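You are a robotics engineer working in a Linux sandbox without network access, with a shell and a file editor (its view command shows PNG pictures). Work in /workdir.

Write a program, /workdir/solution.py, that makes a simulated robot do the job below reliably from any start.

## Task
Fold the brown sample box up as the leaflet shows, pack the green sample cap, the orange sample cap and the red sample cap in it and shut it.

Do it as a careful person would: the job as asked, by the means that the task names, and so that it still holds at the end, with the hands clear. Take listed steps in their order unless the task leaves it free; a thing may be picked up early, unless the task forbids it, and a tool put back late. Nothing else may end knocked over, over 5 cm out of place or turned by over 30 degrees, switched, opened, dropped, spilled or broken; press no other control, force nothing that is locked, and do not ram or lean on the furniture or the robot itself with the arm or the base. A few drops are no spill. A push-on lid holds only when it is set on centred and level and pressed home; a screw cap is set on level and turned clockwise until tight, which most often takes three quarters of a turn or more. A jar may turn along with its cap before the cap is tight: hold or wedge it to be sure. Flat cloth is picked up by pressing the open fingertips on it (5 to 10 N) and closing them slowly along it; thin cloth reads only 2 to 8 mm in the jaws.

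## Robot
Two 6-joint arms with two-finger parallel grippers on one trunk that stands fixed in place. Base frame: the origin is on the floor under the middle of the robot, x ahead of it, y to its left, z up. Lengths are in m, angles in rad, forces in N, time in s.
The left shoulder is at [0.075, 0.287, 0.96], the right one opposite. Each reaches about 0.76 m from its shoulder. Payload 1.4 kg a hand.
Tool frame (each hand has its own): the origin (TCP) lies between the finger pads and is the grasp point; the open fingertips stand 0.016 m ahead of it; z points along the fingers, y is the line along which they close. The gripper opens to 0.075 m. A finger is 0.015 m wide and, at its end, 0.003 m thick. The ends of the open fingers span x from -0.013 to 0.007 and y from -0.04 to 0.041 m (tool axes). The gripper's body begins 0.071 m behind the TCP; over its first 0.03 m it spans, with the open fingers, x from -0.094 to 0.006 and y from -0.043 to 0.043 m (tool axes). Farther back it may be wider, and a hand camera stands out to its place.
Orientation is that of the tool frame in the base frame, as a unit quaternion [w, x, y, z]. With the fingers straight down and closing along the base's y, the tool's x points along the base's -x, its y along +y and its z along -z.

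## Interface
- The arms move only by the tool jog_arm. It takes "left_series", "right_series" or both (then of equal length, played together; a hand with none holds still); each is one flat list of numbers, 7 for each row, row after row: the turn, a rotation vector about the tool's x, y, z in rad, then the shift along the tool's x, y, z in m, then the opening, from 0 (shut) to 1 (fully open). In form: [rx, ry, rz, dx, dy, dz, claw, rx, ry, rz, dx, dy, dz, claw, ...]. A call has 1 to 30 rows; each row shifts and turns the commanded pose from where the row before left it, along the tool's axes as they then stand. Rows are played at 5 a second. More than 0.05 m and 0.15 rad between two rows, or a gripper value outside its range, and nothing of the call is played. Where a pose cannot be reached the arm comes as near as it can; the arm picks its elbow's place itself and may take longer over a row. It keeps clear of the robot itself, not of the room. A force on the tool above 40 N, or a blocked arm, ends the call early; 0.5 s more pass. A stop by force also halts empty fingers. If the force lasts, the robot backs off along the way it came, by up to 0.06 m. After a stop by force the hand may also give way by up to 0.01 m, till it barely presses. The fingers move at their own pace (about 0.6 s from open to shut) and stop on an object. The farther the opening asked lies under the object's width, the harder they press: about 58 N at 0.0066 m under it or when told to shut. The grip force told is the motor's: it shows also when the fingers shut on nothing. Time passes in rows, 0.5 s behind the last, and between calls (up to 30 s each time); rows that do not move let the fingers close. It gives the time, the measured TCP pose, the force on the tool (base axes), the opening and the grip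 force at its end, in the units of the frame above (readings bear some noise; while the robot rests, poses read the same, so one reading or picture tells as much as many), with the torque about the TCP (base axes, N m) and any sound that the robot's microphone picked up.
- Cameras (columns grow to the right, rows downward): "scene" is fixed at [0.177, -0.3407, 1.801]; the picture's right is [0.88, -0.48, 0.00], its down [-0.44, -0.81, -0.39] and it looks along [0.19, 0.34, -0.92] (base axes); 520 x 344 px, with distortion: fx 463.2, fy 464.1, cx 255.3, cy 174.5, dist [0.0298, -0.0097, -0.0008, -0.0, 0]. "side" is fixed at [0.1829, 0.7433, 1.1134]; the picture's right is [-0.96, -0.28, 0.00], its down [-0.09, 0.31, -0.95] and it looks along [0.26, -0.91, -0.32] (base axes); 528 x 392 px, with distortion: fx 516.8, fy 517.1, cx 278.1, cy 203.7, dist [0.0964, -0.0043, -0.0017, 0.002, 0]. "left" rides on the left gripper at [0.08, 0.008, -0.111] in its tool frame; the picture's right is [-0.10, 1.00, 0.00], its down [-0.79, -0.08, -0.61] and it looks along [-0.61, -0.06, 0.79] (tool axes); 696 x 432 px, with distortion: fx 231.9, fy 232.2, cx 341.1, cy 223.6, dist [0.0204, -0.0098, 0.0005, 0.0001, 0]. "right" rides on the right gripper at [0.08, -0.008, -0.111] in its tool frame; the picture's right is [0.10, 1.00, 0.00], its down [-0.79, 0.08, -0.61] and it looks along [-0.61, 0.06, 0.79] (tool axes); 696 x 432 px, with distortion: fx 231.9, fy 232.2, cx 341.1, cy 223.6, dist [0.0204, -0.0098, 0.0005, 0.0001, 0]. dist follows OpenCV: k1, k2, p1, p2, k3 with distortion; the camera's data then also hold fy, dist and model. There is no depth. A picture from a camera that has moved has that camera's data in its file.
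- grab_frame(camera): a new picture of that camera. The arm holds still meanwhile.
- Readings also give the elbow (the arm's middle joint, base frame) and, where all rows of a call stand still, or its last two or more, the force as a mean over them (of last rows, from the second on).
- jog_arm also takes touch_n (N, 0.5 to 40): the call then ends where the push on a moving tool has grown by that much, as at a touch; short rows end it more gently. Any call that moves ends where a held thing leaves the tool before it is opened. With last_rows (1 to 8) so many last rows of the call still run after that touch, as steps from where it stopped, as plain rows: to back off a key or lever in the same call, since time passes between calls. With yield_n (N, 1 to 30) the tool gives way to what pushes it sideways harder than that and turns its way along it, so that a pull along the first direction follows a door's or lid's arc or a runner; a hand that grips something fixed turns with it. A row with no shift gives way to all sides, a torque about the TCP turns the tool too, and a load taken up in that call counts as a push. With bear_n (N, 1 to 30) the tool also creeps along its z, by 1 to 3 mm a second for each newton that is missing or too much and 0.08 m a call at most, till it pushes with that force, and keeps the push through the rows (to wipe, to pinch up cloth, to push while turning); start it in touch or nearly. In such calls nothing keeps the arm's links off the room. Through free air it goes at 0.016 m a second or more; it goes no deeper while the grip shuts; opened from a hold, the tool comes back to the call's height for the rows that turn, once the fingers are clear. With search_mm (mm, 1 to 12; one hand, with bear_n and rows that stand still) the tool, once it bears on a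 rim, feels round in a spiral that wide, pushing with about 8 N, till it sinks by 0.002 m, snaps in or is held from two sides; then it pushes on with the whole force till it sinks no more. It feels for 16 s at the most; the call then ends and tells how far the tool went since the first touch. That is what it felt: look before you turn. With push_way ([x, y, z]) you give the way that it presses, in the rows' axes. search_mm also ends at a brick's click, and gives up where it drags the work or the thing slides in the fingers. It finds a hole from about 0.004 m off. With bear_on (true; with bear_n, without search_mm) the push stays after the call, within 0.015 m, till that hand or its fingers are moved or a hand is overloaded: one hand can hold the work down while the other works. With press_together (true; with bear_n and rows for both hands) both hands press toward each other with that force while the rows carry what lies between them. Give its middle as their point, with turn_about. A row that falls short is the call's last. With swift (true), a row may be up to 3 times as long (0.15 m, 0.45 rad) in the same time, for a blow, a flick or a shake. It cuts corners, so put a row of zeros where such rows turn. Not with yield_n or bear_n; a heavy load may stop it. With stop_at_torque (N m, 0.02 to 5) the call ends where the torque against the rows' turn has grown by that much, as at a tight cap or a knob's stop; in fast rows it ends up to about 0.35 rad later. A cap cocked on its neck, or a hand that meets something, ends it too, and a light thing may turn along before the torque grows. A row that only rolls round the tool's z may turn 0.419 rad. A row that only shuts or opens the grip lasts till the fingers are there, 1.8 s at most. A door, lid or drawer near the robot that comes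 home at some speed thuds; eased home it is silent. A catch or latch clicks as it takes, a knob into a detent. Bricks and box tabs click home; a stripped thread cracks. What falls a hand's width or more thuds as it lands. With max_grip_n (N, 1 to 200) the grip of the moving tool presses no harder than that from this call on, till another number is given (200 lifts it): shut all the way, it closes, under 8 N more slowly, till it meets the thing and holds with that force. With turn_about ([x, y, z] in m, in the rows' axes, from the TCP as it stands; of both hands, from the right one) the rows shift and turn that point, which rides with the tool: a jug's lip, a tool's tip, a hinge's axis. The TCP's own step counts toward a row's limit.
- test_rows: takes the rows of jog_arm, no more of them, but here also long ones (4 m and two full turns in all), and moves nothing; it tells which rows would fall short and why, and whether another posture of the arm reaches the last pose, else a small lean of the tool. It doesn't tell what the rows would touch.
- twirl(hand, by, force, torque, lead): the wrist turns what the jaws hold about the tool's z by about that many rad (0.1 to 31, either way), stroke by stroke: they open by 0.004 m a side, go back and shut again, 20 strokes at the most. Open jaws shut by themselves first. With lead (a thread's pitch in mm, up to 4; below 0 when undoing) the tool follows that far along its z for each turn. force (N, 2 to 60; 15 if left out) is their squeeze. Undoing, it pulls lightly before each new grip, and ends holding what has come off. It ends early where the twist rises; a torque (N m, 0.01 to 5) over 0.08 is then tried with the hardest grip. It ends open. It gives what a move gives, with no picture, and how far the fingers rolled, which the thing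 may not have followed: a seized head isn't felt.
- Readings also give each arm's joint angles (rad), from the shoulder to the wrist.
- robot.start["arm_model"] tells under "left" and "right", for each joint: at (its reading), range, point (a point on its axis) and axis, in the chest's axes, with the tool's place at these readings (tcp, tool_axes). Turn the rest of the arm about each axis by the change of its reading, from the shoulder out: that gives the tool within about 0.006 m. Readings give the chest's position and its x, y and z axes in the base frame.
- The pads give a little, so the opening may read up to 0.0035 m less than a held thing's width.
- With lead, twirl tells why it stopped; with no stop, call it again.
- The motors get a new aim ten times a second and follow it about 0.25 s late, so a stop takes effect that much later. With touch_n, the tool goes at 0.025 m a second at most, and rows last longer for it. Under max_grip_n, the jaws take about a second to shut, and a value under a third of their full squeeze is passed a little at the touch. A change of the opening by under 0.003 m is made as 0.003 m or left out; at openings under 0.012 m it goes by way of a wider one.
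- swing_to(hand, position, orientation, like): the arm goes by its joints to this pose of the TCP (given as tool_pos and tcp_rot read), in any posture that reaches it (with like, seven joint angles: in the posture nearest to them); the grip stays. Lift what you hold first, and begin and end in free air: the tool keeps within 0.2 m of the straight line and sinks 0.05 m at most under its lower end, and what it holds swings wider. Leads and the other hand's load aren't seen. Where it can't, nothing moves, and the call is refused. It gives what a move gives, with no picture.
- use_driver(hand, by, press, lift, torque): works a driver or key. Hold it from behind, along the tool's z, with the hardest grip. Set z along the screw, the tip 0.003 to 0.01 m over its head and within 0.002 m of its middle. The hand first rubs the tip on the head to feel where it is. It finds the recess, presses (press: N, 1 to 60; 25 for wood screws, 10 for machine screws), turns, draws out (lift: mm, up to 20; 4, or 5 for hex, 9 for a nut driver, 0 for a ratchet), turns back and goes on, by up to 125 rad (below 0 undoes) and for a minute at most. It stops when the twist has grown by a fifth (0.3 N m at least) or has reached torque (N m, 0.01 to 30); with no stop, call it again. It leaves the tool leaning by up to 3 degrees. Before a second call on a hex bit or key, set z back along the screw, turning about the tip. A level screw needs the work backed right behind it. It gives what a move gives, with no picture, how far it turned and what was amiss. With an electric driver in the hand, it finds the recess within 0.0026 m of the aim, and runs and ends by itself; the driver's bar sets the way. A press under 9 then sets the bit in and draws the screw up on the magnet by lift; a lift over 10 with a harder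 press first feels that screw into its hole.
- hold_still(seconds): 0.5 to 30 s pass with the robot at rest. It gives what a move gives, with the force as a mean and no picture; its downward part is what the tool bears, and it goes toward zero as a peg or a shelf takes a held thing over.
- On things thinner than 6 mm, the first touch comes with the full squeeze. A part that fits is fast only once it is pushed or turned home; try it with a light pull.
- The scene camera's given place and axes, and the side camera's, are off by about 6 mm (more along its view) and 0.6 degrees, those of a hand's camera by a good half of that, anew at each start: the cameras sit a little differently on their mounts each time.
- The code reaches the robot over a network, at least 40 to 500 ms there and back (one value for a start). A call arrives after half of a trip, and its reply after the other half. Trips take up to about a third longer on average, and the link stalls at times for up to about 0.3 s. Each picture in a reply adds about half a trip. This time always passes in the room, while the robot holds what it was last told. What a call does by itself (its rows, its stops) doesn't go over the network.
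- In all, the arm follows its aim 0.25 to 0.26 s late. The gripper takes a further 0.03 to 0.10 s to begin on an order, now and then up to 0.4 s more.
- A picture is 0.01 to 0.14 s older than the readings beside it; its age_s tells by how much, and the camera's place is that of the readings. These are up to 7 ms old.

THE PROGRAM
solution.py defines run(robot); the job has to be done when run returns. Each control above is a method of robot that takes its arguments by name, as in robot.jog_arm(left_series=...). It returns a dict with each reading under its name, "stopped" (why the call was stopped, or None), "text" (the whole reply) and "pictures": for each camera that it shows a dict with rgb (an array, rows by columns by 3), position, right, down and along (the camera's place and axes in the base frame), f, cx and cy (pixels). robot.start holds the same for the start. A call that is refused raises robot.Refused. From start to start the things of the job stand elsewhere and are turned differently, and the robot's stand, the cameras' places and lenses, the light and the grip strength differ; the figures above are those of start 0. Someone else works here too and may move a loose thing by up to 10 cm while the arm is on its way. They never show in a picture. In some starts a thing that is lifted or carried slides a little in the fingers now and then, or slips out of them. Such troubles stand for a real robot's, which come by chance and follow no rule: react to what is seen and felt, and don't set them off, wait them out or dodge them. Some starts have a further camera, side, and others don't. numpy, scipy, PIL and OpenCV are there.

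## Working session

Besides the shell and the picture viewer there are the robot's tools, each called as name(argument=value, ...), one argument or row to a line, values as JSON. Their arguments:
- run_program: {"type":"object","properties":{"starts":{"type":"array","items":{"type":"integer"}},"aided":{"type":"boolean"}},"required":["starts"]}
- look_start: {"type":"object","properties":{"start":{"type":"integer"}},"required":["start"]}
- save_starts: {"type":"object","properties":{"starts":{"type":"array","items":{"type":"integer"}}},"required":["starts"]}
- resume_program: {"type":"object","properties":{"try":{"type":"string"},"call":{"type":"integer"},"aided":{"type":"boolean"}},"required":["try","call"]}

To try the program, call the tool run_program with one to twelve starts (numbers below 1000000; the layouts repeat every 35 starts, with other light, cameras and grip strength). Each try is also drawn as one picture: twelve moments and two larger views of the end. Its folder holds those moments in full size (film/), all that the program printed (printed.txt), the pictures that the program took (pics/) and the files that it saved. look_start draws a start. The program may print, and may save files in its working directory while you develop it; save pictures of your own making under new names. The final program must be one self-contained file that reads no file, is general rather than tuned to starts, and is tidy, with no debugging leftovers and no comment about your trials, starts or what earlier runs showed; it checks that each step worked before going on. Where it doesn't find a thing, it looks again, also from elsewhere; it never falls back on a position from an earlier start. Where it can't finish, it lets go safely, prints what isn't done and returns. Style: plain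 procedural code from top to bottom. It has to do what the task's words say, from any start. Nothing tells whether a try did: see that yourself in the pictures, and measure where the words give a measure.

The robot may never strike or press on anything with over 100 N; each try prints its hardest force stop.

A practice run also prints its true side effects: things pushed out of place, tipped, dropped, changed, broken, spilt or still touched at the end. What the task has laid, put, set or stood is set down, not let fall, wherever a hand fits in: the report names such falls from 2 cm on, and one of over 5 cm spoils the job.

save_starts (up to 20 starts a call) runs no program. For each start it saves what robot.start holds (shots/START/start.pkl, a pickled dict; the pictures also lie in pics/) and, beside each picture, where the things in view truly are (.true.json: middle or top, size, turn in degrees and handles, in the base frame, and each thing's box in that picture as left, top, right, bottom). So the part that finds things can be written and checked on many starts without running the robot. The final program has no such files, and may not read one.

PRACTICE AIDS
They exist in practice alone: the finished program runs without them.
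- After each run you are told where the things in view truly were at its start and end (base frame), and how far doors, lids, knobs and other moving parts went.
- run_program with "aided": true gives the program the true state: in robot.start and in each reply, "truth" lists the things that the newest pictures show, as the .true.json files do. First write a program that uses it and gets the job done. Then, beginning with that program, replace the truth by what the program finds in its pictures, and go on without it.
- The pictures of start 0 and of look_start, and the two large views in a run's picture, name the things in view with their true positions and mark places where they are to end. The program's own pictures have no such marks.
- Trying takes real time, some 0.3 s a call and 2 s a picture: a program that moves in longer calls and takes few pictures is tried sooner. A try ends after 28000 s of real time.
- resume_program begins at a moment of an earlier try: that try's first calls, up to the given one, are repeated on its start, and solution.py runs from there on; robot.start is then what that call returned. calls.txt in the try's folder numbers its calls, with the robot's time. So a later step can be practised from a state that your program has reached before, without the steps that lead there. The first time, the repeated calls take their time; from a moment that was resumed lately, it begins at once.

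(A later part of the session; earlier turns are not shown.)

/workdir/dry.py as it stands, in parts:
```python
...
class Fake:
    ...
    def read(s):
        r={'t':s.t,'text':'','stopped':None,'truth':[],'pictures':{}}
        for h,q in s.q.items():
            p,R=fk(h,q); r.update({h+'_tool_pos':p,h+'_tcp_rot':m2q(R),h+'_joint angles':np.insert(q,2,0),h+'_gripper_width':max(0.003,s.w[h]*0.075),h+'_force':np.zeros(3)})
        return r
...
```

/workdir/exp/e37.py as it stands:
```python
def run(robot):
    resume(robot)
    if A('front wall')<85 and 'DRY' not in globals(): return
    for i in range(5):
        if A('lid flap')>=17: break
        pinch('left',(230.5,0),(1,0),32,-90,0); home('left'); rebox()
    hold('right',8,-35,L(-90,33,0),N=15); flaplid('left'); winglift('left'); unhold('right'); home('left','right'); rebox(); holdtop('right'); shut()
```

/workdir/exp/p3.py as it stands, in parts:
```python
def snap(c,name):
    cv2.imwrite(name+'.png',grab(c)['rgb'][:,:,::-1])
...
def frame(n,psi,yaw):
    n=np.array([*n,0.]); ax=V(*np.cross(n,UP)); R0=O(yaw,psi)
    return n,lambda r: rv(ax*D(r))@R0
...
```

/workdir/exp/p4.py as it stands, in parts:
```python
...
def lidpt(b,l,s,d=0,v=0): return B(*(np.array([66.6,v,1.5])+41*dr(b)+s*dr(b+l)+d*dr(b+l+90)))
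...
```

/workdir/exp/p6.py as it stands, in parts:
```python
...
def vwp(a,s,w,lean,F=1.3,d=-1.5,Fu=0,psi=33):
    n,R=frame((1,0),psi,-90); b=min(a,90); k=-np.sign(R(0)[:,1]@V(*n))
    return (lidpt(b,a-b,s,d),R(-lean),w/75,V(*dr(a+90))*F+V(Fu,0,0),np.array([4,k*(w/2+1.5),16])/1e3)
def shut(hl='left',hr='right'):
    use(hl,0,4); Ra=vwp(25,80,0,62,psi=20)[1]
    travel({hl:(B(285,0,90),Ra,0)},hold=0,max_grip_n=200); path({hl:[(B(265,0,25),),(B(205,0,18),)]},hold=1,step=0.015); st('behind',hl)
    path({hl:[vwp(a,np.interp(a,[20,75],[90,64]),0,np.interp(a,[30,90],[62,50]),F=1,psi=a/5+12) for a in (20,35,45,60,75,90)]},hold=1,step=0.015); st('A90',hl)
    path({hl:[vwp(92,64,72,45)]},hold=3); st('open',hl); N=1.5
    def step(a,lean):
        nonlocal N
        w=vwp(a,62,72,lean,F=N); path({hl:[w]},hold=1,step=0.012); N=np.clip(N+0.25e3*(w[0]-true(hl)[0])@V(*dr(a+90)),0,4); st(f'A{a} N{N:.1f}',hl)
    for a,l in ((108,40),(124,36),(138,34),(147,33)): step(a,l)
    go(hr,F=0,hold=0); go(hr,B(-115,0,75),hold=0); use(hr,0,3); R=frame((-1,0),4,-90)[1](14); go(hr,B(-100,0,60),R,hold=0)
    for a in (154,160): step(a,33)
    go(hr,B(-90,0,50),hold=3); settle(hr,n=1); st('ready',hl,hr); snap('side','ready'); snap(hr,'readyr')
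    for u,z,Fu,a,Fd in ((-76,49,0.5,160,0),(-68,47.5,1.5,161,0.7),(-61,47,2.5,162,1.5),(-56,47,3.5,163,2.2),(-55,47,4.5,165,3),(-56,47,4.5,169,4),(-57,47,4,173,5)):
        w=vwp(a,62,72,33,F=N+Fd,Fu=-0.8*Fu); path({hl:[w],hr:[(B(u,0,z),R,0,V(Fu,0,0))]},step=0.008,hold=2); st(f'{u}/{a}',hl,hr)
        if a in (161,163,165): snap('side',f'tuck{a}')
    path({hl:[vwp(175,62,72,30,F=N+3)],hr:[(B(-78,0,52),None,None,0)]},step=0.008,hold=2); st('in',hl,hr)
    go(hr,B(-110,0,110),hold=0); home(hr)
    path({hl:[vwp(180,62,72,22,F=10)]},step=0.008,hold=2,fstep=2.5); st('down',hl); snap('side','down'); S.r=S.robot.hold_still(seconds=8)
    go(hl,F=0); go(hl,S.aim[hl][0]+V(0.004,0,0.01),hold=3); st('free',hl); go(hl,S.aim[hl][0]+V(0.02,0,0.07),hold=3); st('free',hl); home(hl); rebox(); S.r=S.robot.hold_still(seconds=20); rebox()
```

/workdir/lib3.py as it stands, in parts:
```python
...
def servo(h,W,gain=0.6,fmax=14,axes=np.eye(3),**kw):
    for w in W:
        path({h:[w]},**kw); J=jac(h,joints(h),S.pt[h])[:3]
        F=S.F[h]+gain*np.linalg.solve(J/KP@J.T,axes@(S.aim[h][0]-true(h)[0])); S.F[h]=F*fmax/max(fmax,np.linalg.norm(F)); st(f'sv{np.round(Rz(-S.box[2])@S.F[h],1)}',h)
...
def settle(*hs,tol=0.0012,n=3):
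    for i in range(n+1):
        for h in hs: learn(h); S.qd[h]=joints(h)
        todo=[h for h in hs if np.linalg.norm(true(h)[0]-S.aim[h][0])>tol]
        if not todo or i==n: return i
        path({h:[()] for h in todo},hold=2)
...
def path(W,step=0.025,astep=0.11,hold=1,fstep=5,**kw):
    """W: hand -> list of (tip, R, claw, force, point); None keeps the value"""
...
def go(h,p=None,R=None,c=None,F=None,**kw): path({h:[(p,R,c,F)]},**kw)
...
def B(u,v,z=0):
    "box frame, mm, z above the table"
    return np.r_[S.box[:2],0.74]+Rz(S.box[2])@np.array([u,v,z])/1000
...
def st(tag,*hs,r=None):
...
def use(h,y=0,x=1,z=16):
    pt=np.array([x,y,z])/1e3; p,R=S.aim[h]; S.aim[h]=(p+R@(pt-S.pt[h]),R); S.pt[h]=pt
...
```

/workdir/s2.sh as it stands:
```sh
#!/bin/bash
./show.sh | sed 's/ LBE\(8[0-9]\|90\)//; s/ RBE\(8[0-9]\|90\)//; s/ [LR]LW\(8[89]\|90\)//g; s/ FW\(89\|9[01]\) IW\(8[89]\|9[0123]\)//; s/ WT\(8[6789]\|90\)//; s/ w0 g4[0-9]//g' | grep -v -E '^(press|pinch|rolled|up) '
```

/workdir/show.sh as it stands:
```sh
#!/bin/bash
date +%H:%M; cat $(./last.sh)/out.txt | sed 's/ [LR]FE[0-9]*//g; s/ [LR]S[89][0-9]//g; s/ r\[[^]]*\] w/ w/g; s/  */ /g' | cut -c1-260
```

```bash
cd /workdir && cat dry.py && python dry.py 0.382 0.004 98.2 | tail -40
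```

```text
"dry run of solution.py with an ideal robot: reach and clearances.  dry.py x y yawdeg"
import sys,numpy as np
src=open('solution.py').read().replace("OUT=open('out.txt','w')","OUT=open('/dev/null','w')").replace("pickle.dump(LOG,open('log.pkl','wb'))","pass")
G={'__name__':'dry'}; exec(src,G)
fk,ik,rv,m2q,q2m,Rz,Ry,S=[G[k] for k in 'fk ik rv m2q q2m Rz Ry S'.split()]
def spheres(h,q,w):
    p,R=fk(h,q); L=[(x,y,-90,22) for x in(-75,-44,-13) for y in(-24,24)]+[(88,0,-111,32),(40,0,-115,12),(-44,0,-130,35),(-44,0,-166,40)]
    L+=[(x,s*(w/2+t),z,r) for s in(1,-1) for x,t,z,r in((-2,0,4,8),(-10,0,-18,14),(-22,-4,-48,22))]
    C=[p+R@np.array(l[:3])/1e3 for l in L]; r=[l[3]/1e3 for l in L]
    s=G['SG'][h]; A=Rz(-s*q[0]); e=np.array([0.06,0.3*s,0.96])+A@[0.02,0,0]+A@Ry(q[1])@[0,0,0.264]; j4=e+A@Ry(q[1]+q[2]-np.pi/2)@[0.245,0,0.06]
    for t in np.linspace(0,1,6): C.append(j4+(e-j4)*t); r.append(0.04)
    return np.array(C),np.array(r)
def pts(h,q):
    p,R=fk(h,q); s=G['SG'][h]; A=Rz(-s*q[0]); e=np.array([0.06,0.3*s,0.96])+A@[0.02,0,0]+A@Ry(q[1])@[0,0,0.264]; j4=e+A@Ry(q[1]+q[2]-np.pi/2)@[0.245,0,0.06]
    return np.array([p+R@np.array(l)/1e3 for l in ((-20,0,-45),(-80,0,-86),(-10,0,-86),(80,0,-111),(-44,0,-120),(-44,0,-166))]+[j4])
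RB=np.array([44,51,35,28,40,45,45])/1e3; RA=np.array([25,23,22,0,54,67,45])/1e3
def body(k): return (np.linalg.norm(np.maximum(np.c_[k[:,0]-0.154,np.abs(k[:,1])-0.373,k[:,2]-0.842],0),axis=1)-RB).min()
class Fake:
    def __init__(s):
        s.q={h:ik(h,np.array([0.33,G['SG'][h]*0.3,0.92]),G['RD']) for h in G['HANDS']}; s.c={h:fk(h,q) for h,q in s.q.items()}; s.w={h:0 for h in s.q}; s.t=0; s.start=s.read(); s.reset()
    def reset(s): s.m={'arms':1,'plate':1,'table':1,'joint':9}
    def read(s):
        r={'t':s.t,'text':'','stopped':None,'truth':[],'pictures':{}}
        for h,q in s.q.items():
            p,R=fk(h,q); r.update({h+'_tool_pos':p,h+'_tcp_rot':m2q(R),h+'_joint angles':np.insert(q,2,0),h+'_gripper_width':max(0.003,s.w[h]*0.075),h+'_force':np.zeros(3)})
        return r
    def jog_arm(s,**kw):
        rows={h:np.reshape(kw[h+'_series'],(-1,7)) for h in s.q if h+'_series' in kw}
        for i in range(len(next(iter(rows.values())))):
            s.t+=0.2
            for h,r in rows.items():
                p,R=s.c[h]; s.c[h]=(p+R@r[i,3:6],R@rv(r[i,:3])); s.w[h]=r[i,6]; qc=ik(h,*s.c[h])
                if qc is None: print('   unreachable row'); continue
                s.q[h]=np.clip(s.q[h],qc-G['BAND'],qc+G['BAND']); s.m['joint']=min(s.m['joint'],G['margin'](h,*s.c[h]))
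            (A,a),(B,b)=[spheres(h,s.q[h]+S.dq[h],s.w[h]*75) for h in s.q]
            K=[pts(h,s.q[h]) for h in s.q]
            s.m['arms']=min(s.m['arms'],(np.linalg.norm(A[:,None]-B,axis=2)-a[:,None]-b).min(),(np.linalg.norm(K[0][:,None]-K[1],axis=2)-RA[:,None]-RA).min())
            for C,r,k in ((A,a,K[0]),(B,b,K[1])):
                s.m['plate']=min(s.m['plate'],body(k),(np.hypot(C[:,0]-0.05,C[:,1])-0.03-r).min()); s.m['table']=min(s.m['table'],(C[:10,2]-0.74-r[:10]).min())
        s.t+=1.2; return s.read()
    def swing_to(s,hand,position,orientation): s.c[hand]=(np.array(position),q2m(orientation)); s.q[hand]=ik(hand,*s.c[hand]); return s.read()
    def hold_still(s,seconds): s.t+=seconds; return s.read()
F=Fake()
def st(tag,*hs,**k):
    m=F.m; print(f"{tag:10s} t{F.t:.0f} arms {m['arms']*1e3:.0f} plate {m['plate']*1e3:.0f} table {m['table']*1e3:.0f} joint {np.degrees(m['joint']):.0f}"+('  <<<' if min(m['arms'],m['plate'],m['table'])<0.01 or m['joint']<0.07 else '')) if '-v' in sys.argv or min(m['arms']-0.012,m['plate'],m['table'])<0.015 or m['joint']<0.1 else 0; F.reset()
a=[float(x) for x in sys.argv[1:4]]
G.update(st=st,grab=lambda c:None,snap=lambda *a:None,rebox=lambda:None,truebox=lambda t:np.array([a[0],a[1],np.radians(a[2])]),DRY=True)
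_r=G['init']
def init(r): _r(r); S.box=np.array([a[0],a[1],np.radians(a[2])])
G['init']=init
try: G['run'](F); st('end'); print('dry ok',round(F.t))
except RuntimeError as e:
    import traceback; print([f'{f.name}:{f.lineno}' for f in traceback.extract_tb(e.__traceback__)][1:-2],e)
hold       t9 arms 265 plate 154 table 2 joint 28  <<<
before     t15 arms 277 plate 49 table 2 joint 24  <<<
fork       t17 arms 263 plate 50 table 2 joint 24  <<<
grip       t19 arms 267 plate 52 table 2 joint 24  <<<
flap       t24 arms 179 plate 53 table 2 joint 31  <<<
free       t34 arms 196 plate 44 table 2 joint 31  <<<
take       t44 arms 190 plate 32 table 2 joint 17  <<<
sv[-0. -0. -0.] t45 arms 176 plate 66 table 2 joint 22  <<<
sv[-0.  0. -0.] t47 arms 153 plate 68 table 2 joint 30  <<<
sv[-0.  0. -0.] t49 arms 128 plate 72 table 2 joint 42  <<<
sv[-0.  0. -0.] t51 arms 100 plate 78 table 2 joint 41  <<<
back       t59 arms 111 plate 68 table 2 joint 30  <<<
free       t61 arms 162 plate 68 table 2 joint 30  <<<
hold       t77 arms 149 plate 75 table 2 joint 22  <<<
-61/162    t115 arms 20 plate 58 table 56 joint 23
-56/163    t117 arms 15 plate 57 table 55 joint 23
-55/165    t119 arms 15 plate 55 table 52 joint 24
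-56/169    t121 arms 23 plate 52 table 46 joint 25
dry ok 168
```

View /workdir/start0/pics/000_scene.png

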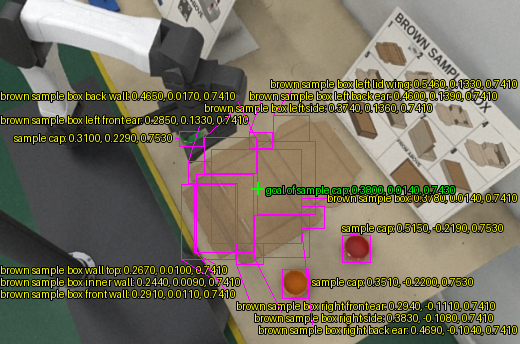

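```bash
cd /workdir && python - <<'E'
s=open('exp/p6.py').read()
s=s.replace("return (lidpt(b,a-b,s,d),R(-lean)","return (lidpt(b,a-b,s,d,20),R(-lean)")
s=s.replace("go(hr,B(-115,0,75),hold=0)","go(hr,B(-115,-10,75),hold=0)").replace("B(-100,0,60)","B(-100,-25,60)").replace("B(-90,0,50)","B(-90,-25,50)").replace("B(u,0,z)","B(u,-25,z)").replace("B(-78,0,52)","B(-78,-25,52)").replace("B(-110,0,110)","B(-110,-25,110)")
open('exp/p6.py','w').write(s)
E
./mk.sh lib3.py exp/p3.py exp/p4.py exp/p5.py exp/p6.py exp/e37.py; python dry.py 0.382 0.004 98.2 -v | tail -28
```

```text
sv[-0.  0. -0.] t49 arms 128 plate 72 table 2 joint 42  <<<
sv[-0.  0. -0.] t51 arms 100 plate 78 table 2 joint 41  <<<
back       t59 arms 111 plate 68 table 2 joint 30  <<<
free       t61 arms 162 plate 68 table 2 joint 30  <<<
hold       t77 arms 149 plate 75 table 2 joint 22  <<<
behind     t84 arms 288 plate 36 table 19 joint 24
A90        t88 arms 155 plate 36 table 27 joint 17
open       t91 arms 143 plate 34 table 56 joint 17
A108 N0.8  t92 arms 134 plate 35 table 56 joint 20
A124 N0.6  t94 arms 120 plate 37 table 56 joint 25
A138 N0.4  t96 arms 109 plate 37 table 56 joint 28
A147 N0.1  t98 arms 105 plate 37 table 56 joint 31
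A154 N0.0  t106 arms 82 plate 37 table 57 joint 20
A160 N0.0  t107 arms 82 plate 39 table 58 joint 31
ready      t109 arms 69 plate 39 table 58 joint 22
-76/160    t111 arms 53 plate 40 table 58 joint 19
-68/161    t113 arms 40 plate 40 table 57 joint 18
-61/162    t115 arms 31 plate 39 table 56 joint 18
-56/163    t117 arms 23 plate 38 table 55 joint 18
-55/165    t119 arms 21 plate 36 table 53 joint 18
-56/169    t121 arms 28 plate 33 table 46 joint 20
-57/173    t122 arms 36 plate 30 table 40 joint 20
in         t125 arms 51 plate 28 table 38 joint 20
down       t131 arms 95 plate 8 table 33 joint 12  <<<
free       t143 arms 295 plate 20 table 35 joint 37
free       t145 arms 295 plate 41 table 82 joint 37
end        t168 arms 313 plate 79 table 133 joint 24
dry ok 168
```

resume_program(
  try="050_start0",
  call=418,
  aided=true,
)

```text
start 0: the program ran to its end; ended at 1068 s after 80 calls; force stops 0; side effects: none; picture: runs/052_start0/film.png
truly, at the start (base frame, m): brown sample box middle [0.378, 0.014, 0.741], turned -88.0 degrees; sample cap middle [0.31, 0.229, 0.753], turned -104.0 degrees; brown sample box inside top [0.38, 0.014, 0.743], turned -88.0 degrees; sample cap middle [0.351, -0.22, 0.753], turned 77.0 degrees; sample cap middle [0.515, -0.219, 0.753], turned 14.0 degrees; brown sample box left front ear middle [0.285, 0.133, 0.741], turned to 0.0 degrees (shut 90.0, open 0.0); brown sample box wall top middle [0.267, 0.01, 0.741], turned to -0.0 degrees (shut 90.0, open 0.0); brown sample box inner wall middle [0.244, 0.009, 0.741], turned to 0.0 degrees (shut 90.0, open 0.0); brown sample box front wall middle [0.291, 0.011, 0.741], turned to -0.0 degrees (shut 90.0, open 0.0); brown sample box left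 side middle [0.374, 0.136, 0.741], turned to 0.0 degrees (shut 90.0, open 0.0); brown sample box right front ear middle [0.294, -0.111, 0.741], turned to 0.0 degrees (shut 90.0, open 0.0); brown sample box left back ear middle [0.46, 0.139, 0.741], turned to 0.0 degrees (shut 90.0, open 0.0); brown sample box back wall middle [0.465, 0.017, 0.741], turned to -0.0 degrees (shut 90.0, open 0.0); brown sample box right side middle [0.383, -0.108, 0.741], turned to 0.0 degrees (shut 90.0, open 0.0); brown sample box right back ear middle [0.469, -0.104, 0.741], turned to 0.0 degrees (shut 90.0, open 0.0); brown sample box left lid wing middle [0.546, 0.133, 0.741], turned to 0.0 degrees (shut 90.0, open 0.0)
truly, at the end (base frame, m): brown sample box middle [0.4, -0.046, 0.741], turned 18.0 degrees; sample cap middle [0.248, 0.419, 0.753], turned -133.0 degrees; brown sample box inside top [0.399, -0.045, 0.743], turned 18.0 degrees; sample cap middle [0.226, -0.33, 0.753], turned 57.0 degrees; sample cap middle [0.308, -0.353, 0.753], turned 5.0 degrees; brown sample box left front ear middle [0.347, -0.13, 0.762], turned to 89.5 degrees (shut 90.0, open 0.0); brown sample box wall top middle [0.42, -0.107, 0.783], turned to 87.5 degrees (shut 90.0, open 0.0); brown sample box front wall middle [0.421, -0.11, 0.762], turned to 89.3 degrees (shut 90.0, open 0.0); brown sample box inner wall middle [0.418, -0.103, 0.763], turned to 91.4 degrees (shut 90.0, open 0.0); brown sample box left side middle [0.303, -0.078, 0.762], turned to 88.9 degrees (shut 90.0, open 0.0); brown sample box left lid wing middle [0.288, -0.017, 0.833], turned to 89.2 degrees (shut 90.0, open 0.0); brown sample box lid flap middle [0.384, 0.001, 0.902], turned to 45.5 degrees (shut 90.0, open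 0.0); brown sample box right front ear middle [0.492, -0.083, 0.762], turned to 89.5 degrees (shut 90.0, open 0.0); brown sample box lid middle [0.376, 0.027, 0.834], turned to 51.0 degrees (shut 90.0, open 0.0); brown sample box left back ear middle [0.305, -0.009, 0.762], turned to 85.9 degrees (shut 90.0, open 0.0); brown sample box right lid wing middle [0.473, 0.043, 0.833], turned to 89.3 degrees (shut 90.0, open 0.0)
truly, parts that move: brown sample box left front ear turns from 90 (shut) to 0 (open) degrees: 0 at the start, 0 to 91 on the way, 89.5 at the end; brown sample box wall top turns from 90 (shut) to 0 (open) degrees: -0 at the start, -0 to 87.6 on the way, 87.5 at the end; brown sample box inner wall turns from 90 (shut) to 0 (open) degrees: 0 at the start, 0 to 91.5 on the way, 91.4 at the end; brown sample box front wall turns from 90 (shut) to 0 (open) degrees: -0 at the start, -0 to 90.7 on the way, 89.3 at the end; brown sample box left side turns from 90 (shut) to 0 (open) degrees: 0 at the start, 0 to 89 on the way, 88.9 at the end; brown sample box right front ear turns from 90 (shut) to 0 (open) degrees: 0 at the start, 0 to 91 on the way, 89.5 at the end; brown sample box left back ear turns from 90 (shut) to 0 (open) degrees: 0 at the start, 0 to 90.1 on the way, 85.9 at the end; brown sample box back wall turns from 90 (shut) to 0 (open) degrees: -0 at the start, -0 to 90.7 on the way, 52.2 at the end
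```

```bash
cd /workdir && ./s2.sh; ls runs/052_start0 runs/052_start0/film
```

```text
08:00
box [0.3823 0.004 ] 98.2 LF20
hold t905 r[ 6. -33.2 1.4] e[-2. 1.8 -1.6] F[-1. -2. 18.] box[-0. -0.] -0.2
before t913 l[270.2 -8.7 6.8] e[-0.3 1.3 -0.2] w30 g0 F[1. 0. 0.] LF20 box[-0. -0.] -0.1
fork t915 l[250.7 -5.8 3.6] e[-0.8 4.2 -0.9] w30 g0 F[ 1. 2. -2.] LF20 box[-0. -0.] -0.1
grip t917 l[246.5 -7.6 12.4] e[-5. 2.4 7.9] w2 g41 F[-1. -3. 4.] LF24 box[-0. -0.] -0.1
flap t921 l[227.1 -8.8 20.6] e[-0.2 1.2 -1.1] w2 g58 F[-4. 3. 2.] LF99 box[ 0. -0.] 0.1
free t932 l[264.7 -2.3 62.3] e[-0.8 -9.4 3.4] w30 g0 F[ 2. 0. -1.] LF57 box[ 0. -0.] 0.1
take t943 l[154.4 97.3 13.3] e[ 1.8 0.3 -1.2] w2 g36 F[-0. -1. 3.] LF57 box[ 1. -0.] -0.0
sv[0.9 0.5 2.8] t944 l[149.6 96.4 29.2] e[ 1.6 -0.6 -2.9] w2 g36 F[ 1. -0. -7.] BW10 LF57 box[ 1. -0.] -0.1
sv[1. 1. 5.] t946 l[142.5 96.4 45.8] e[ 3.1 -0.6 -3.4] w2 g36 F[-1. 2. -6.] BW23 lid-1 LF57 box[ 1. -0.] -0.1
sv[0.5 1.3 5.8] t947 l[133.6 97. 60.7] e[ 6.5 -0. -3.3] w2 g36 F[-1. 2. -8.] BW35 lid-2 LF57 box[ 1. -0.] -0.1
sv[-0.3 1.3 5.8] t949 l[120.9 97.5 72.7] e[ 9. 0.5 -3. ] w2 g36 F[-0. 5. -8.] BW46 lid-2 LF57 box[0. 0.] 0.4
back t958 l[143.9 97.3 42.8] e[ 0.9 0.3 -0.3] w2 g36 F[ 3. -2. -3.] BW22 lid-4 LF57 box[1. 1.] 0.5
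free t960 l[158.9 91.3 89.2] e[-5. -5.7 0.7] w30 g0 F[-1. -0. -1.] BW21 lid-2 LF57 box[1. 1.] 0.5
box [0.381 0.0047] 98.7 BW21 lid-2 LF57
hold t978 r[-63.1 1.8 43. ] e[-0.6 1.8 -1. ] F[-2. -3. 18.] BW21 LF57 box[-0. -0.] 0.1
behind t984 l[207.4 -0.8 17.8] e[ 2.4 -0.8 -0.2] F[-0. 2. 2.] lid-2 LF57 box[-0. -0.] 0.0
A90 t988 l[ 70.6 22.5 103. ] e[ 2.5 2.5 -3.5] F[-1. 2. -2.] BW84 lid8 LF57 box[ 0. -0.] -0.1
open t990 l[ 63.2 18.4 108. ] e[-2.7 -1.6 1.5] w72 g0 F[0. 0. 3.] BW89 lid7 LF57 box[ 0. -0.] -0.1
A108 N2.1 t991 l[ 51.9 17.8 100.9] e[ 3. -2.2 -1.1] w72 g0 F[-0. 3. -3.] BW91 lid15 LF57 box[ 0. -0.] -0.1
A124 N2.6 t993 l[36.3 18.1 93.3] e[ 3.1 -1.9 -1.5] w72 g0 F[-3. 5. 3.] BW91 lid32 LF57 box[ 0. -0.] -0.1
A138 N2.9 t994 l[24.7 18.8 84.2] e[ 3.1 -1.2 -0.9] w72 g0 F[-2. 4. 4.] BW91 lid46 LF57 box[ 0. -0.] -0.1
A147 N3.0 t995 l[18.4 18.9 76. ] e[ 3. -1.1 -1.5] w72 g0 F[-2. 4. 3.] BW91 lid57 LF57 box[ 0. -0.] -0.1
A154 N3.1 t1003 l[13.8 18.9 70.2] e[ 2.2 -1.1 -0.8] w72 g0 F[-2. 2. 4.] BW91 lid64 LF57 box[-1. 0.] 0.0
A160 N3.0 t1004 l[10.9 19.1 63.9] e[ 2.1 -0.9 -1.2] w72 g0 F[-1. 4. 4.] BW91 lid71 LF57 box[-1. 0.] 0.0
ready t1006 l[11.1 19.3 63.2] e[ 2.3 -0.7 -1.9] w72 g0 F[-1. 3. 4.] r[-89.7 -24.8 50.5] e[0.3 0.2 0.5] F[-5. -5. 0.] BW91 lid71 LF57 box[-1. 0.] 0.0
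-76/160 t1008 l[10.2 18.7 63.8] e[ 1.4 -1.3 -1.3] w72 g0 F[-2. 3. 4.] r[-80.7 -28.1 51.4] e[-4.7 -3.1 2.4] F[-5. -6. 0.] BW91 lid72 LF59 box[-1. -0.] 0.2
-68/161 t1010 l[ 9.9 19. 63.3] e[ 1.4 -1. -0.8] w72 g0 F[-2. 4. 6.] r[-73.7 -27.7 48.3] e[-5.7 -2.7 0.8] F[-6. -8. -1.] BW91 lid72 LF70 box[-1. -0.] 0.2
-61/162 t1012 l[ 9.6 19.9 61.1] e[ 1.5 -0.1 -1.9] w72 g0 F[-2. 5. 6.] r[-63.8 -28. 48.5] e[-2.8 -3. 1.5] F[-6. -8. -0.] BW91 lid75 LF77 box[0. 0.] 1.5
-56/163 t1014 l[ 9.5 20.4 60.6] e[ 1.8 0.4 -1.5] w72 g0 F[-3. 7. 8.] r[-61.7 -28.6 51.6] e[-5.7 -3.6 4.6] F[ -6. -10. -0.] BW91 lid75 LF77 box[0. 0.] 1.5
-55/165 t1016 l[ 8.4 20.4 60.8] e[1.3 0.4 0.8] w72 g0 F[-5. 9. 11.] r[-62.3 -28.6 51.6] e[-7.3 -3.6 4.6] F[-2. -9. 0.] BW91 lid75 LF77 box[-0. -0.] 2.0
-56/169 t1018 l[ 7.1 19.4 59.4] e[ 1. -0.6 3.6] w72 g0 F[-5. 10. 13.] r[-63.4 -30.6 51.8] e[-7.4 -5.6 4.8] F[ 3. -5. 1.] BW91 lid75 LF76 box[-2. -1.] 2.9
-57/173 t1020 l[ 5. 18.6 58.7] e[-0.2 -1.4 7.1] w72 g0 F[-7. 11. 17.] r[-65.4 -31.7 51.6] e[-8.4 -6.7 4.6] F[ 8. -0. 2.] BW91 lid75 LF76 box[-4. -2.] 3.4
in t1022 l[ 5.7 20.6 52. ] e[0.8 0.6 2.6] w72 g1 F[-1. 1. 3.] r[-81.8 -24.4 47.1] e[-3.8 0.6 -4.9] F[ 6. 5. -1.] BW90 lid83 LF50 box[-4. 0.] 3.0
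down t1027 l[ 6.5 21.9 47.2] e[1.9 1.9 3.2] w72 g2 F[-2. 3. 10.] BW91 lid86 LF33 box[-4. 0.] 3.2
free t1040 l[ 3.5 17.2 60.1] e[-5.1 -2.8 6.1] w72 g0 F[ 2. -2. -1.] BW89 lid77 LF46 box[-8. -1.] 3.7
free t1042 l[ 31.5 22.1 122.3] e[ 2.9 2.1 -1.7] w72 g0 F[-1. -0. -3.] BW52 IW91 lid51 LF46 box[-53. -11.] 9.4
box [ 0.3996 -0.0464] 108.0 lid51 LF46
box [ 0.3996 -0.0464] 108.0 lid51 LF46
runs/052_start0:
calls.txt
down.png
film
film.png
lid.png
out.txt
pics
printed.txt
ready.png
readyr.png
solution.py
tuck161.png
tuck163.png
tuck165.png

runs/052_start0/film:
00_892s.png
01_893s.png
02_893s.png
03_896s.png
04_944s.png
05_967s.png
06_967s.png
07_1019s.png
08_1045s.png
09_1067s.png
10_1067s.png
11_1068s.png
```

View /workdir/runs/052_start0/film.png

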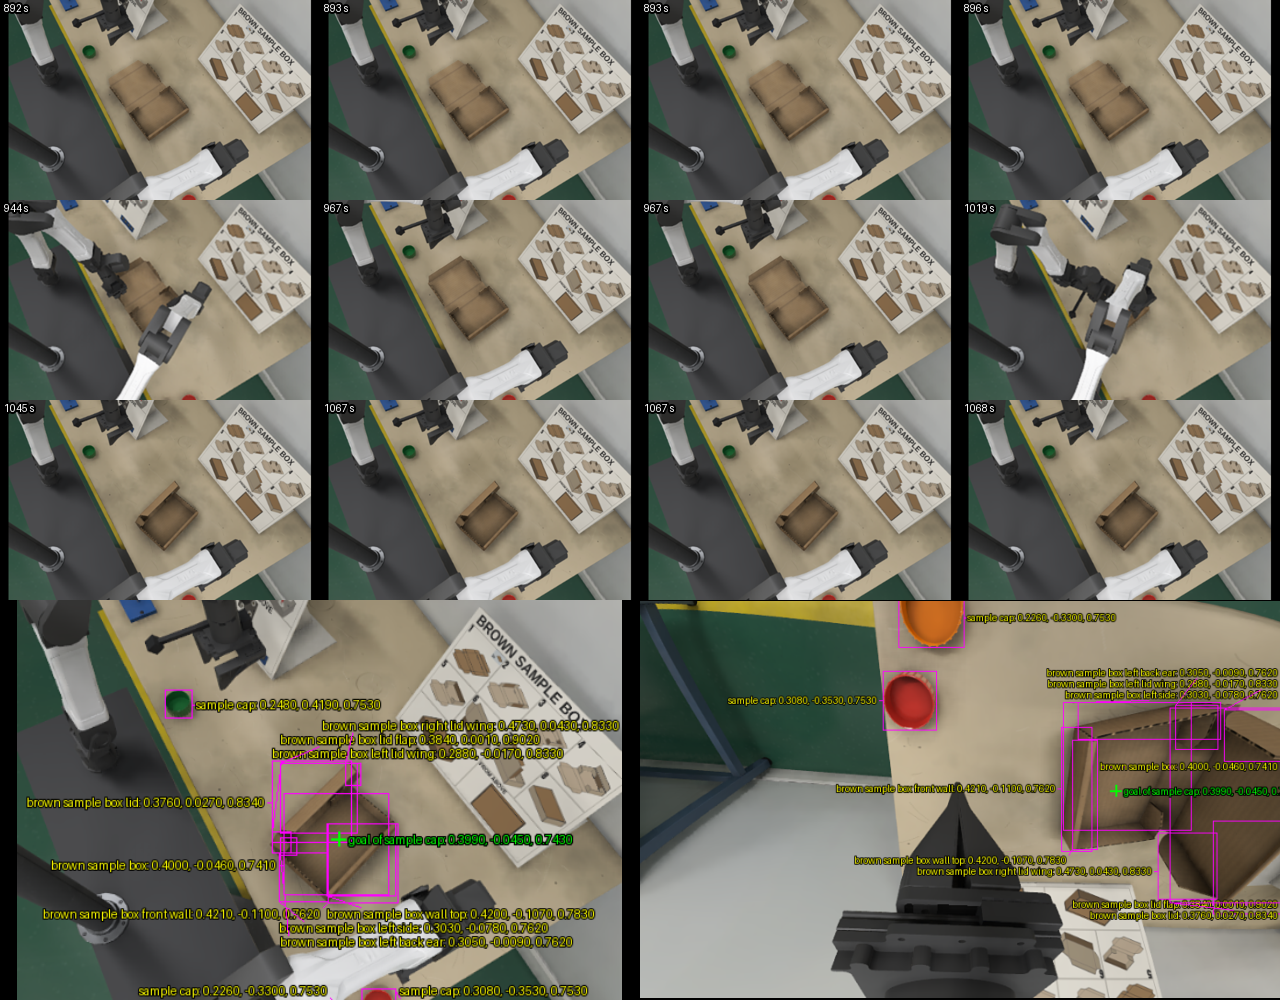

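```bash
cd /workdir/runs/052_start0 && python - <<'E'
import cv2,numpy as np
ims=[cv2.imread(n+'.png') for n in ('ready','tuck161','tuck163','tuck165')]
print([i.shape for i in ims])
c=[cv2.resize(i[130:330,160:420],None,fx=2.6,fy=2.6,interpolation=cv2.INTER_CUBIC) for i in ims]
cv2.imwrite('/workdir/v/m.png',np.vstack([np.hstack(c[:2]),np.hstack(c[2:])]))
E
```

```text
[(392, 528, 3), (392, 528, 3), (392, 528, 3), (392, 528, 3)]
```

View /workdir/v/m.png

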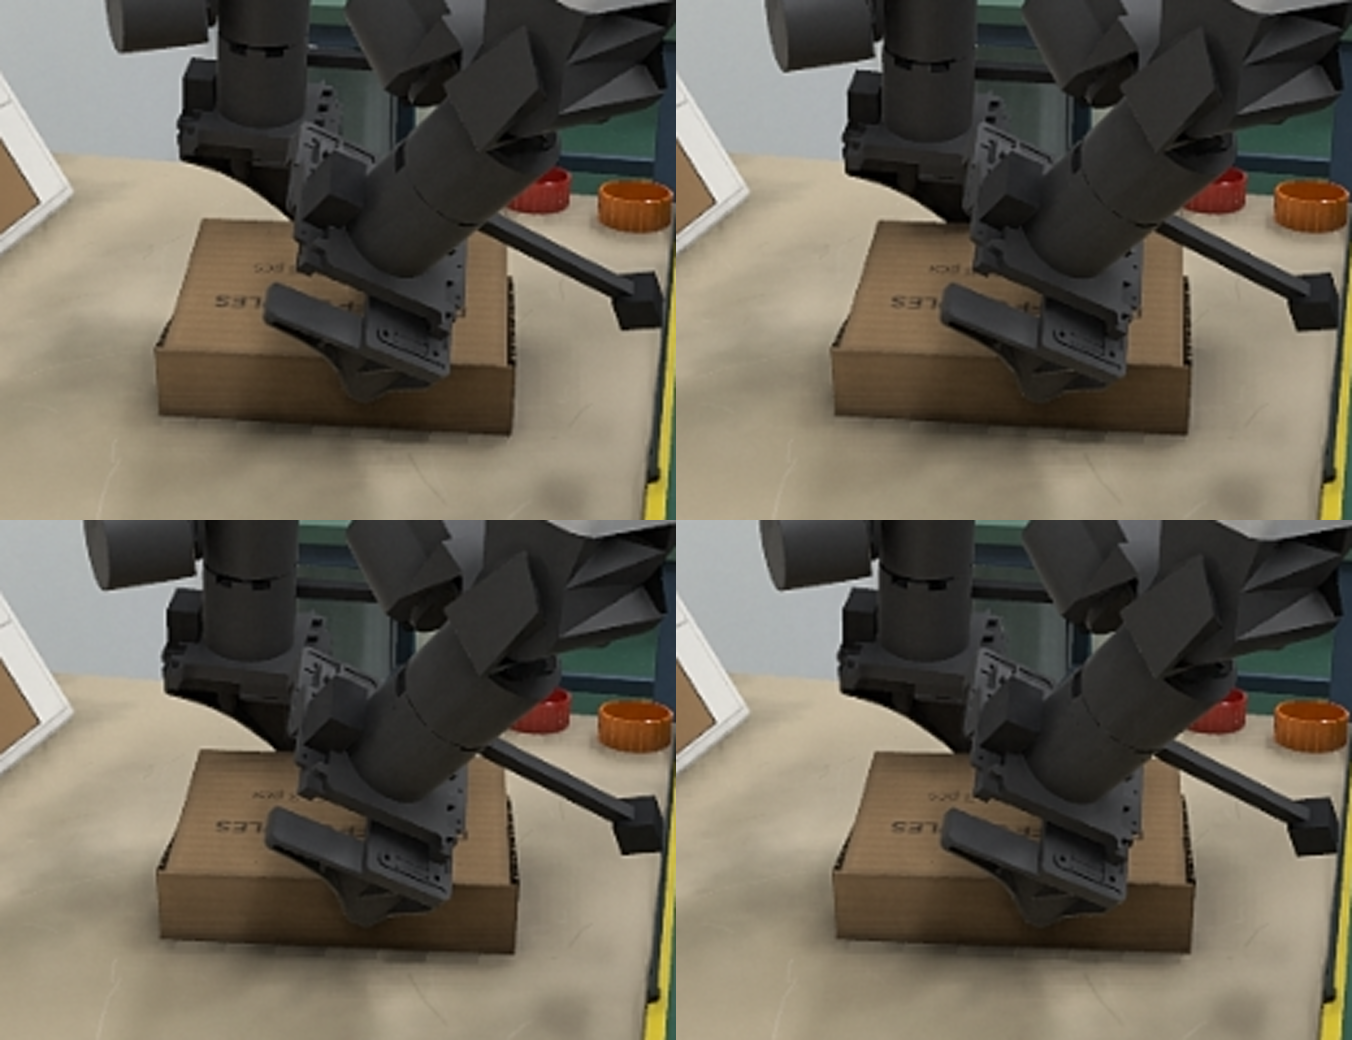

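View /workdir/runs/052_start0/readyr.png

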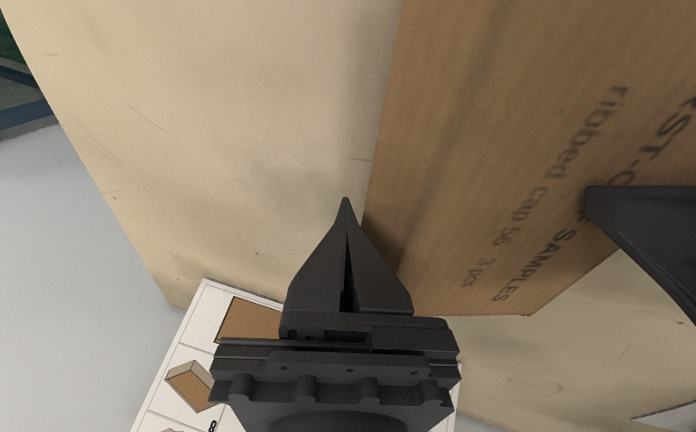

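```bash
cd /workdir && python - <<'E'
s=open('exp/p6.py').read()
s=s.replace("return (lidpt(b,a-b,s,d,20),R(-lean)","return (lidpt(b,a-b,s,d,0),R(-lean)")
i=s.index("    go(hr,F=0,hold=0); go(hr,B(-115")
j=s.index("    go(hr,B(-110,-25,110)")
s=s[:i]+'''    go(hr,F=0,hold=0); go(hr,B(-115,0,75),hold=0); use(hr,0,3); R=frame((-1,0),10,-90)[1](-26); go(hr,B(-100,0,66),R,hold=0)
    for a in (153,158,158): step(a,33)
    go(hr,B(-88,0,62),hold=3); settle(hr,n=1); st('ready',hl,hr); snap(hr,'readyr')
    servo(hr,[(B(u,0,z),R) for u,z in ((-79,60),(-73,53.5),(-68,50),(-62,47.5),(-57,46),(-54,45),(-54,45))],step=0.008,hold=1,fmax=7); st('tucked',hl,hr); snap(hr,'tuckr')
    for a,Fd in ((162,0.5),(166,1),(169,1.5),(172,2)):
        path({hl:[vwp(a,62,72,33,F=N+Fd,Fu=-2)]},step=0.008,hold=2); st(f'{a}',hl,hr)
    path({hl:[vwp(173,62,72,30,F=N+2)],hr:[(B(-78,0,56),None,None,0)]},step=0.008,hold=2); st('in',hl,hr)
'''+s[j:].replace("B(-110,-25,110)","B(-110,0,110)")
open('exp/p6.py','w').write(s)
E
./mk.sh lib3.py exp/p3.py exp/p4.py exp/p5.py exp/p6.py exp/e37.py; python dry.py 0.382 0.004 98.2 | tail -8
```

```text
sv[-0. -0. -0.] t45 arms 176 plate 66 table 2 joint 22  <<<
sv[-0.  0. -0.] t47 arms 153 plate 68 table 2 joint 30  <<<
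sv[-0.  0. -0.] t49 arms 128 plate 72 table 2 joint 42  <<<
sv[-0.  0. -0.] t51 arms 100 plate 78 table 2 joint 41  <<<
back       t59 arms 111 plate 68 table 2 joint 30  <<<
free       t61 arms 162 plate 68 table 2 joint 30  <<<
hold       t77 arms 149 plate 75 table 2 joint 22  <<<
dry ok 175
```

resume_program(
  try="050_start0",
  call=418,
  aided=true,
)

```text
start 0: the program ran to its end; ended at 1074 s after 84 calls; force stops 0; side effects: none; picture: runs/053_start0/film.png
truly, at the start (base frame, m): brown sample box middle [0.378, 0.014, 0.741], turned -88.0 degrees; sample cap middle [0.31, 0.229, 0.753], turned -104.0 degrees; brown sample box inside top [0.38, 0.014, 0.743], turned -88.0 degrees; sample cap middle [0.351, -0.22, 0.753], turned 77.0 degrees; sample cap middle [0.515, -0.219, 0.753], turned 14.0 degrees; brown sample box left front ear middle [0.285, 0.133, 0.741], turned to 0.0 degrees (shut 90.0, open 0.0); brown sample box wall top middle [0.267, 0.01, 0.741], turned to -0.0 degrees (shut 90.0, open 0.0); brown sample box inner wall middle [0.244, 0.009, 0.741], turned to 0.0 degrees (shut 90.0, open 0.0); brown sample box front wall middle [0.291, 0.011, 0.741], turned to -0.0 degrees (shut 90.0, open 0.0); brown sample box left side middle [0.374, 0.136, 0.741], turned to 0.0 degrees (shut 90.0, open 0.0); brown sample box right front ear middle [0.294, -0.111, 0.741], turned to 0.0 degrees (shut 90.0, open 0.0); brown sample box left back ear middle [0.46, 0.139, 0.741], turned to 0.0 degrees (shut 90.0, open 0.0); brown sample box back wall middle [0.465, 0.017, 0.741], turned to -0.0 degrees (shut 90.0, open 0.0); brown sample box right side middle [0.383, -0.108, 0.741], turned to 0.0 degrees (shut 90.0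, open 0.0); brown sample box right back ear middle [0.469, -0.104, 0.741], turned to 0.0 degrees (shut 90.0, open 0.0); brown sample box left lid wing middle [0.546, 0.133, 0.741], turned to 0.0 degrees (shut 90.0, open 0.0)
truly, at the end (base frame, m): brown sample box middle [0.389, -0.048, 0.741], turned 6.0 degrees; sample cap middle [0.248, 0.419, 0.753], turned -133.0 degrees; brown sample box inside top [0.389, -0.047, 0.743], turned 6.0 degrees; sample cap middle [0.226, -0.33, 0.753], turned 57.0 degrees; sample cap middle [0.308, -0.353, 0.753], turned 5.0 degrees; brown sample box left front ear middle [0.32, -0.12, 0.762], turned to 89.5 degrees (shut 90.0, open 0.0); brown sample box wall top middle [0.396, -0.111, 0.783], turned to 87.5 degrees (shut 90.0, open 0.0); brown sample box front wall middle [0.396, -0.115, 0.762], turned to 89.3 degrees (shut 90.0, open 0.0); brown sample box inner wall middle [0.395, -0.108, 0.763], turned to 91.5 degrees (shut 90.0, open 0.0); brown sample box left side middle [0.287, -0.06, 0.762], turned to 88.9 degrees (shut 90.0, open 0.0); brown sample box right front ear middle [0.471, -0.103, 0.762], turned to 89.5 degrees (shut 90.0, open 0.0); brown sample box lid flap middle [0.383, 0.001, 0.903], turned to 40.6 degrees (shut 90.0, open 0.0); brown sample box left lid wing middle [0.285, 0.002, 0.833], turned to 89.3 degrees (shut 90.0, open 0.0); brown sample box lid middle [0.38, 0.028, 0.834], turned to 51.3 degrees (shut 90.0, open 0.0); leaflet middle [0.534, 0.602, 0.873], turned -82.0 degrees; brown sample box left back ear middle [0.303, 0.007, 0.762], turned to 85.9 degrees (shut 90.0, open 0.0)
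truly, parts that move: brown sample box left front ear turns from 90 (shut) to 0 (open) degrees: 0 at the start, 0 to 91 on the way, 89.5 at the end; brown sample box wall top turns from 90 (shut) to 0 (open) degrees: -0 at the start, -0 to 87.5 on the way, 87.5 at the end; brown sample box inner wall turns from 90 (shut) to 0 (open) degrees: 0 at the start, 0 to 91.5 on the way, 91.5 at the end; brown sample box front wall turns from 90 (shut) to 0 (open) degrees: -0 at the start, -0 to 90.7 on the way, 89.3 at the end; brown sample box left side turns from 90 (shut) to 0 (open) degrees: 0 at the start, 0 to 89 on the way, 88.9 at the end; brown sample box right front ear turns from 90 (shut) to 0 (open) degrees: 0 at the start, 0 to 91 on the way, 89.5 at the end; brown sample box left back ear turns from 90 (shut) to 0 (open) degrees: 0 at the start, 0 to 93.2 on the way, 85.9 at the end; brown sample box back wall turns from 90 (shut) to 0 (open) degrees: -0 at the start, -0 to 90.8 on the way, 52.2 at the end
```

```bash
cd /workdir && ./s2.sh | tail -32
```

```text
free t960 l[159.4 92. 89.5] e[-4.6 -5. 1. ] w30 g0 F[-2. 0. -2.] BW21 lid-2 LF57 box[1. 1.] 0.7
box [0.381 0.0044] 98.7 BW21 lid-2 LF57
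hold t979 r[-62.4 3.1 42.5] e[ 0.1 3.1 -1.5] F[-1. -3. 18.] BW21 LF57 box[ 0. -0.] 0.1
behind t985 l[205.3 0.2 17.9] e[ 0.3 0.2 -0.1] F[0. 2. 2.] lid-2 LF57 box[ 0. -0.] 0.0
A90 t989 l[ 70.8 1.6 103.1] e[ 2.7 1.6 -3.4] F[-0. 2. -3.] BW84 lid8 LF57 box[ 1. -0.] -0.1
open t991 l[ 63.2 -1.6 108.1] e[-2.7 -1.6 1.5] w72 g0 F[-0. 1. 3.] BW89 lid7 LF57 box[ 1. -0.] -0.1
A108 N1.7 t993 l[ 49.2 -0.7 103.8] e[ 0.3 -0.7 1.9] w72 g0 F[-2. 3. -1.] BW91 lid17 LF57 box[ 1. -0.] -0.1
A124 N2.3 t995 l[35.1 -1.1 96.1] e[ 1.9 -1.1 1.3] w72 g0 F[-3. 4. 3.] BW91 lid32 LF57 box[ 1. -0.] -0.1
A138 N2.6 t996 l[22.6 -0.6 85.8] e[ 1. -0.6 0.7] w72 g0 F[-2. 4. 3.] BW91 lid47 LF57 box[ 1. -0.] -0.1
A147 N2.8 t997 l[16.4 -0.3 77.8] e[ 0.9 -0.3 0.3] w72 g0 F[-2. 3. 4.] BW91 lid56 LF57 box[ 1. -0.] -0.1
A153 N2.6 t1003 l[12.5 0.1 71.1] e[ 0.5 0.1 -0.9] w72 g0 F[-2. 3. 4.] BW91 lid64 LF57 box[ 1. -0.] -0.1
A158 N2.7 t1004 l[10.1 -0.3 67.3] e[ 0.4 -0.3 0.2] w72 g1 F[-2. 2. 5.] BW91 lid69 LF57 box[ 1. -0.] -0.1
A158 N2.8 t1006 l[10.1 -0.3 67.3] e[ 0.4 -0.3 0.2] w72 g0 F[-3. 2. 3.] BW91 lid69 LF57 box[ 1. -0.] -0.1
ready t1009 l[10.3 -0.1 66.5] e[ 0.6 -0.1 -0.6] w72 g0 F[-2. 3. 4.] r[-88.1 -0.4 61.5] e[-0.1 -0.4 -0.5] F[-4. -2. 1.] BW91 lid69 LF57 box[ 1. -0.] -0.1
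sv[-0. 0.2 -0. ] t1011 r[-78.6 -2.8 60.8] e[ 0.4 -2.8 0.8] F[-3. -3. 1.] BW91 lid69 LF57 box[ 1. -0.] -0.1
sv[ 0. 0.4 -0.2] t1013 r[-73. -3. 54.7] e[ 0. -3. 1.2] F[-1. -1. 1.] BW91 lid69 LF57 box[ 1. -0.] -0.1
sv[ 0.6 0.5 -0.5] t1014 r[-71.1 -2.5 50.5] e[-3.1 -2.5 0.5] F[-2. -4. 2.] BW90 lid70 LF60 box[ 1. -0.] -0.1
sv[ 1.3 0.6 -0.8] t1015 r[-67.1 -1.7 46.7] e[-5.1 -1.7 -0.8] F[-2. -4. 1.] BW90 lid70 LF69 box[ 1. -0.] -0.1
sv[ 2.1 0.8 -0.8] t1016 r[-63.7 -2. 43.8] e[-6.7 -2. -2.2] F[-1. -5. 2.] BW90 lid70 LF77 box[ 1. -0.] -0.1
sv[ 3.3 0.8 -1.3] t1018 r[-62.1 -1.3 43.9] e[-8.1 -1.3 -1.1] F[-3. -8. 3.] BW90 lid70 LF78 box[ 1. -0.] -0.5
sv[ 4.5 0.9 -1.8] t1019 r[-62. -1.3 43.9] e[-8. -1.3 -1.1] F[-1. -9. 4.] BW90 lid70 LF78 box[ 1. -0.] -0.4
tucked t1019 l[10.1 -0.2 65.3] e[ 0.4 -0.2 -1.8] w72 g0 F[-4. 4. 4.] r[-62. -1.3 43.9] e[-8. -1.3 -1.1] F[-1. -9. 4.] BW90 lid70 LF78 box[ 1. -0.] -0.4
162 t1021 l[ 9.5 -0.2 65.8] e[ 1.4 -0.2 2.8] w72 g0 F[-4. 6. 7.] r[-61.9 -1.3 43.8] e[-7.9 -1.3 -1.2] F[-1. -8. 3.] BW91 lid70 LF78 box[ 1. -1.] -0.4
166 t1023 l[ 8.6 0.1 65.1] e[1.8 0.1 6.2] w72 g0 F[-6. 11. 13.] r[-62.2 -1.4 43.6] e[-8.2 -1.4 -1.4] F[-0. -8. 5.] BW91 lid70 LF78 box[ 1. -1.] -0.5
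169 t1024 l[ 7.9 -0.6 64.5] e[ 1.9 -0.6 8.7] w72 g0 F[-9. 13. 18.] r[-62.7 -2.5 43.7] e[-8.7 -2.5 -1.3] F[-0. -9. 6.] BW91 LBE92 lid70 LF78 RBE92 box[ 0. -2.] -0.9
172 t1026 l[ 5.6 -3.5 65.3] e[ 0.2 -3.5 12.7] w72 g0 F[-9. 14. 18.] r[-64.7 -4.4 43.7] e[-10.7 -4.4 -1.3] F[ 0. -9. 6.] BW91 LBE93 lid70 LF79 RBE93 box[-2. -5.] -1.8
in t1028 l[ 4. -5.4 61.5] e[-1.3 -5.4 10. ] w72 g1 F[-1. 2. 5.] r[-83.8 -3.4 48.6] e[-5.8 -3.4 -7.4] F[ 4. 1. -3.] BW91 lid74 LF48 box[-4. -5.] -2.6
down t1033 l[ 8.1 2.3 46.3] e[3.5 2.3 2.3] w72 g1 F[-4. 5. 14.] BW91 lid86 LF26 box[0. 0.] -2.7
free t1046 l[ 4.3 -3.6 60.2] e[-4.3 -3.6 6.2] w72 g1 F[ 2. -2. -2.] BW89 lid78 LF41 box[-6. -2.] -2.5
free t1048 l[ 31.4 3.2 121.3] e[ 2.8 3.2 -2.7] w72 g0 F[-1. -0. -3.] BW52 IW92 lid51 LF41 box[-53. 0.] -2.1
box [ 0.3887 -0.048 ] 96.7 lid51 LF41
box [ 0.3887 -0.048 ] 96.7 lid51 LF41
```

```bash
cd /workdir && python - <<'E'
s=open('exp/p6.py').read()
i=s.index("    go(hr,F=0,hold=0); go(hr,B(-115")
j=s.index("    go(hr,B(-110,0,110)")
s=s[:i]+'''    go(hr,F=0,hold=0); go(hr,B(-115,0,75),hold=0); use(hr,0,3); R=frame((-1,0),10,-90)[1](-19); go(hr,B(-100,0,72),R,hold=0)
    for a in (153,153): step(a,33)
    go(hr,B(-86,0,70),hold=3); settle(hr,n=1); st('ready',hl,hr)
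    servo(hr,[(B(u,0,z),R) for u,z in ((-76,68),(-70,63),(-65,60),(-59,57.5),(-54,56),(-51,55),(-51,55))],step=0.008,hold=1,fmax=7); st('tucked',hl,hr); snap(hr,'tuckr')
    for a,Fd,z in ((158,0,52),(162,0.3,49),(166,0.6,48),(169,1,48),(172,1.5,48)):
        path({hl:[vwp(a,62,72,33,F=N+Fd,Fu=-2)],hr:[(B(-52,0,z),R)]},step=0.008,hold=2); st(f'{a}',hl,hr)
    path({hl:[vwp(173,62,72,30,F=N+2)],hr:[(B(-78,0,56),None,None,0)]},step=0.008,hold=2); st('in',hl,hr)
'''+s[j:]
open('exp/p6.py','w').write(s)
E
./mk.sh lib3.py exp/p3.py exp/p4.py exp/p5.py exp/p6.py exp/e37.py; python dry.py 0.382 0.004 98.2 | tail -3
```

```text
free       t61 arms 162 plate 68 table 2 joint 30  <<<
hold       t77 arms 149 plate 75 table 2 joint 22  <<<
dry ok 175
```

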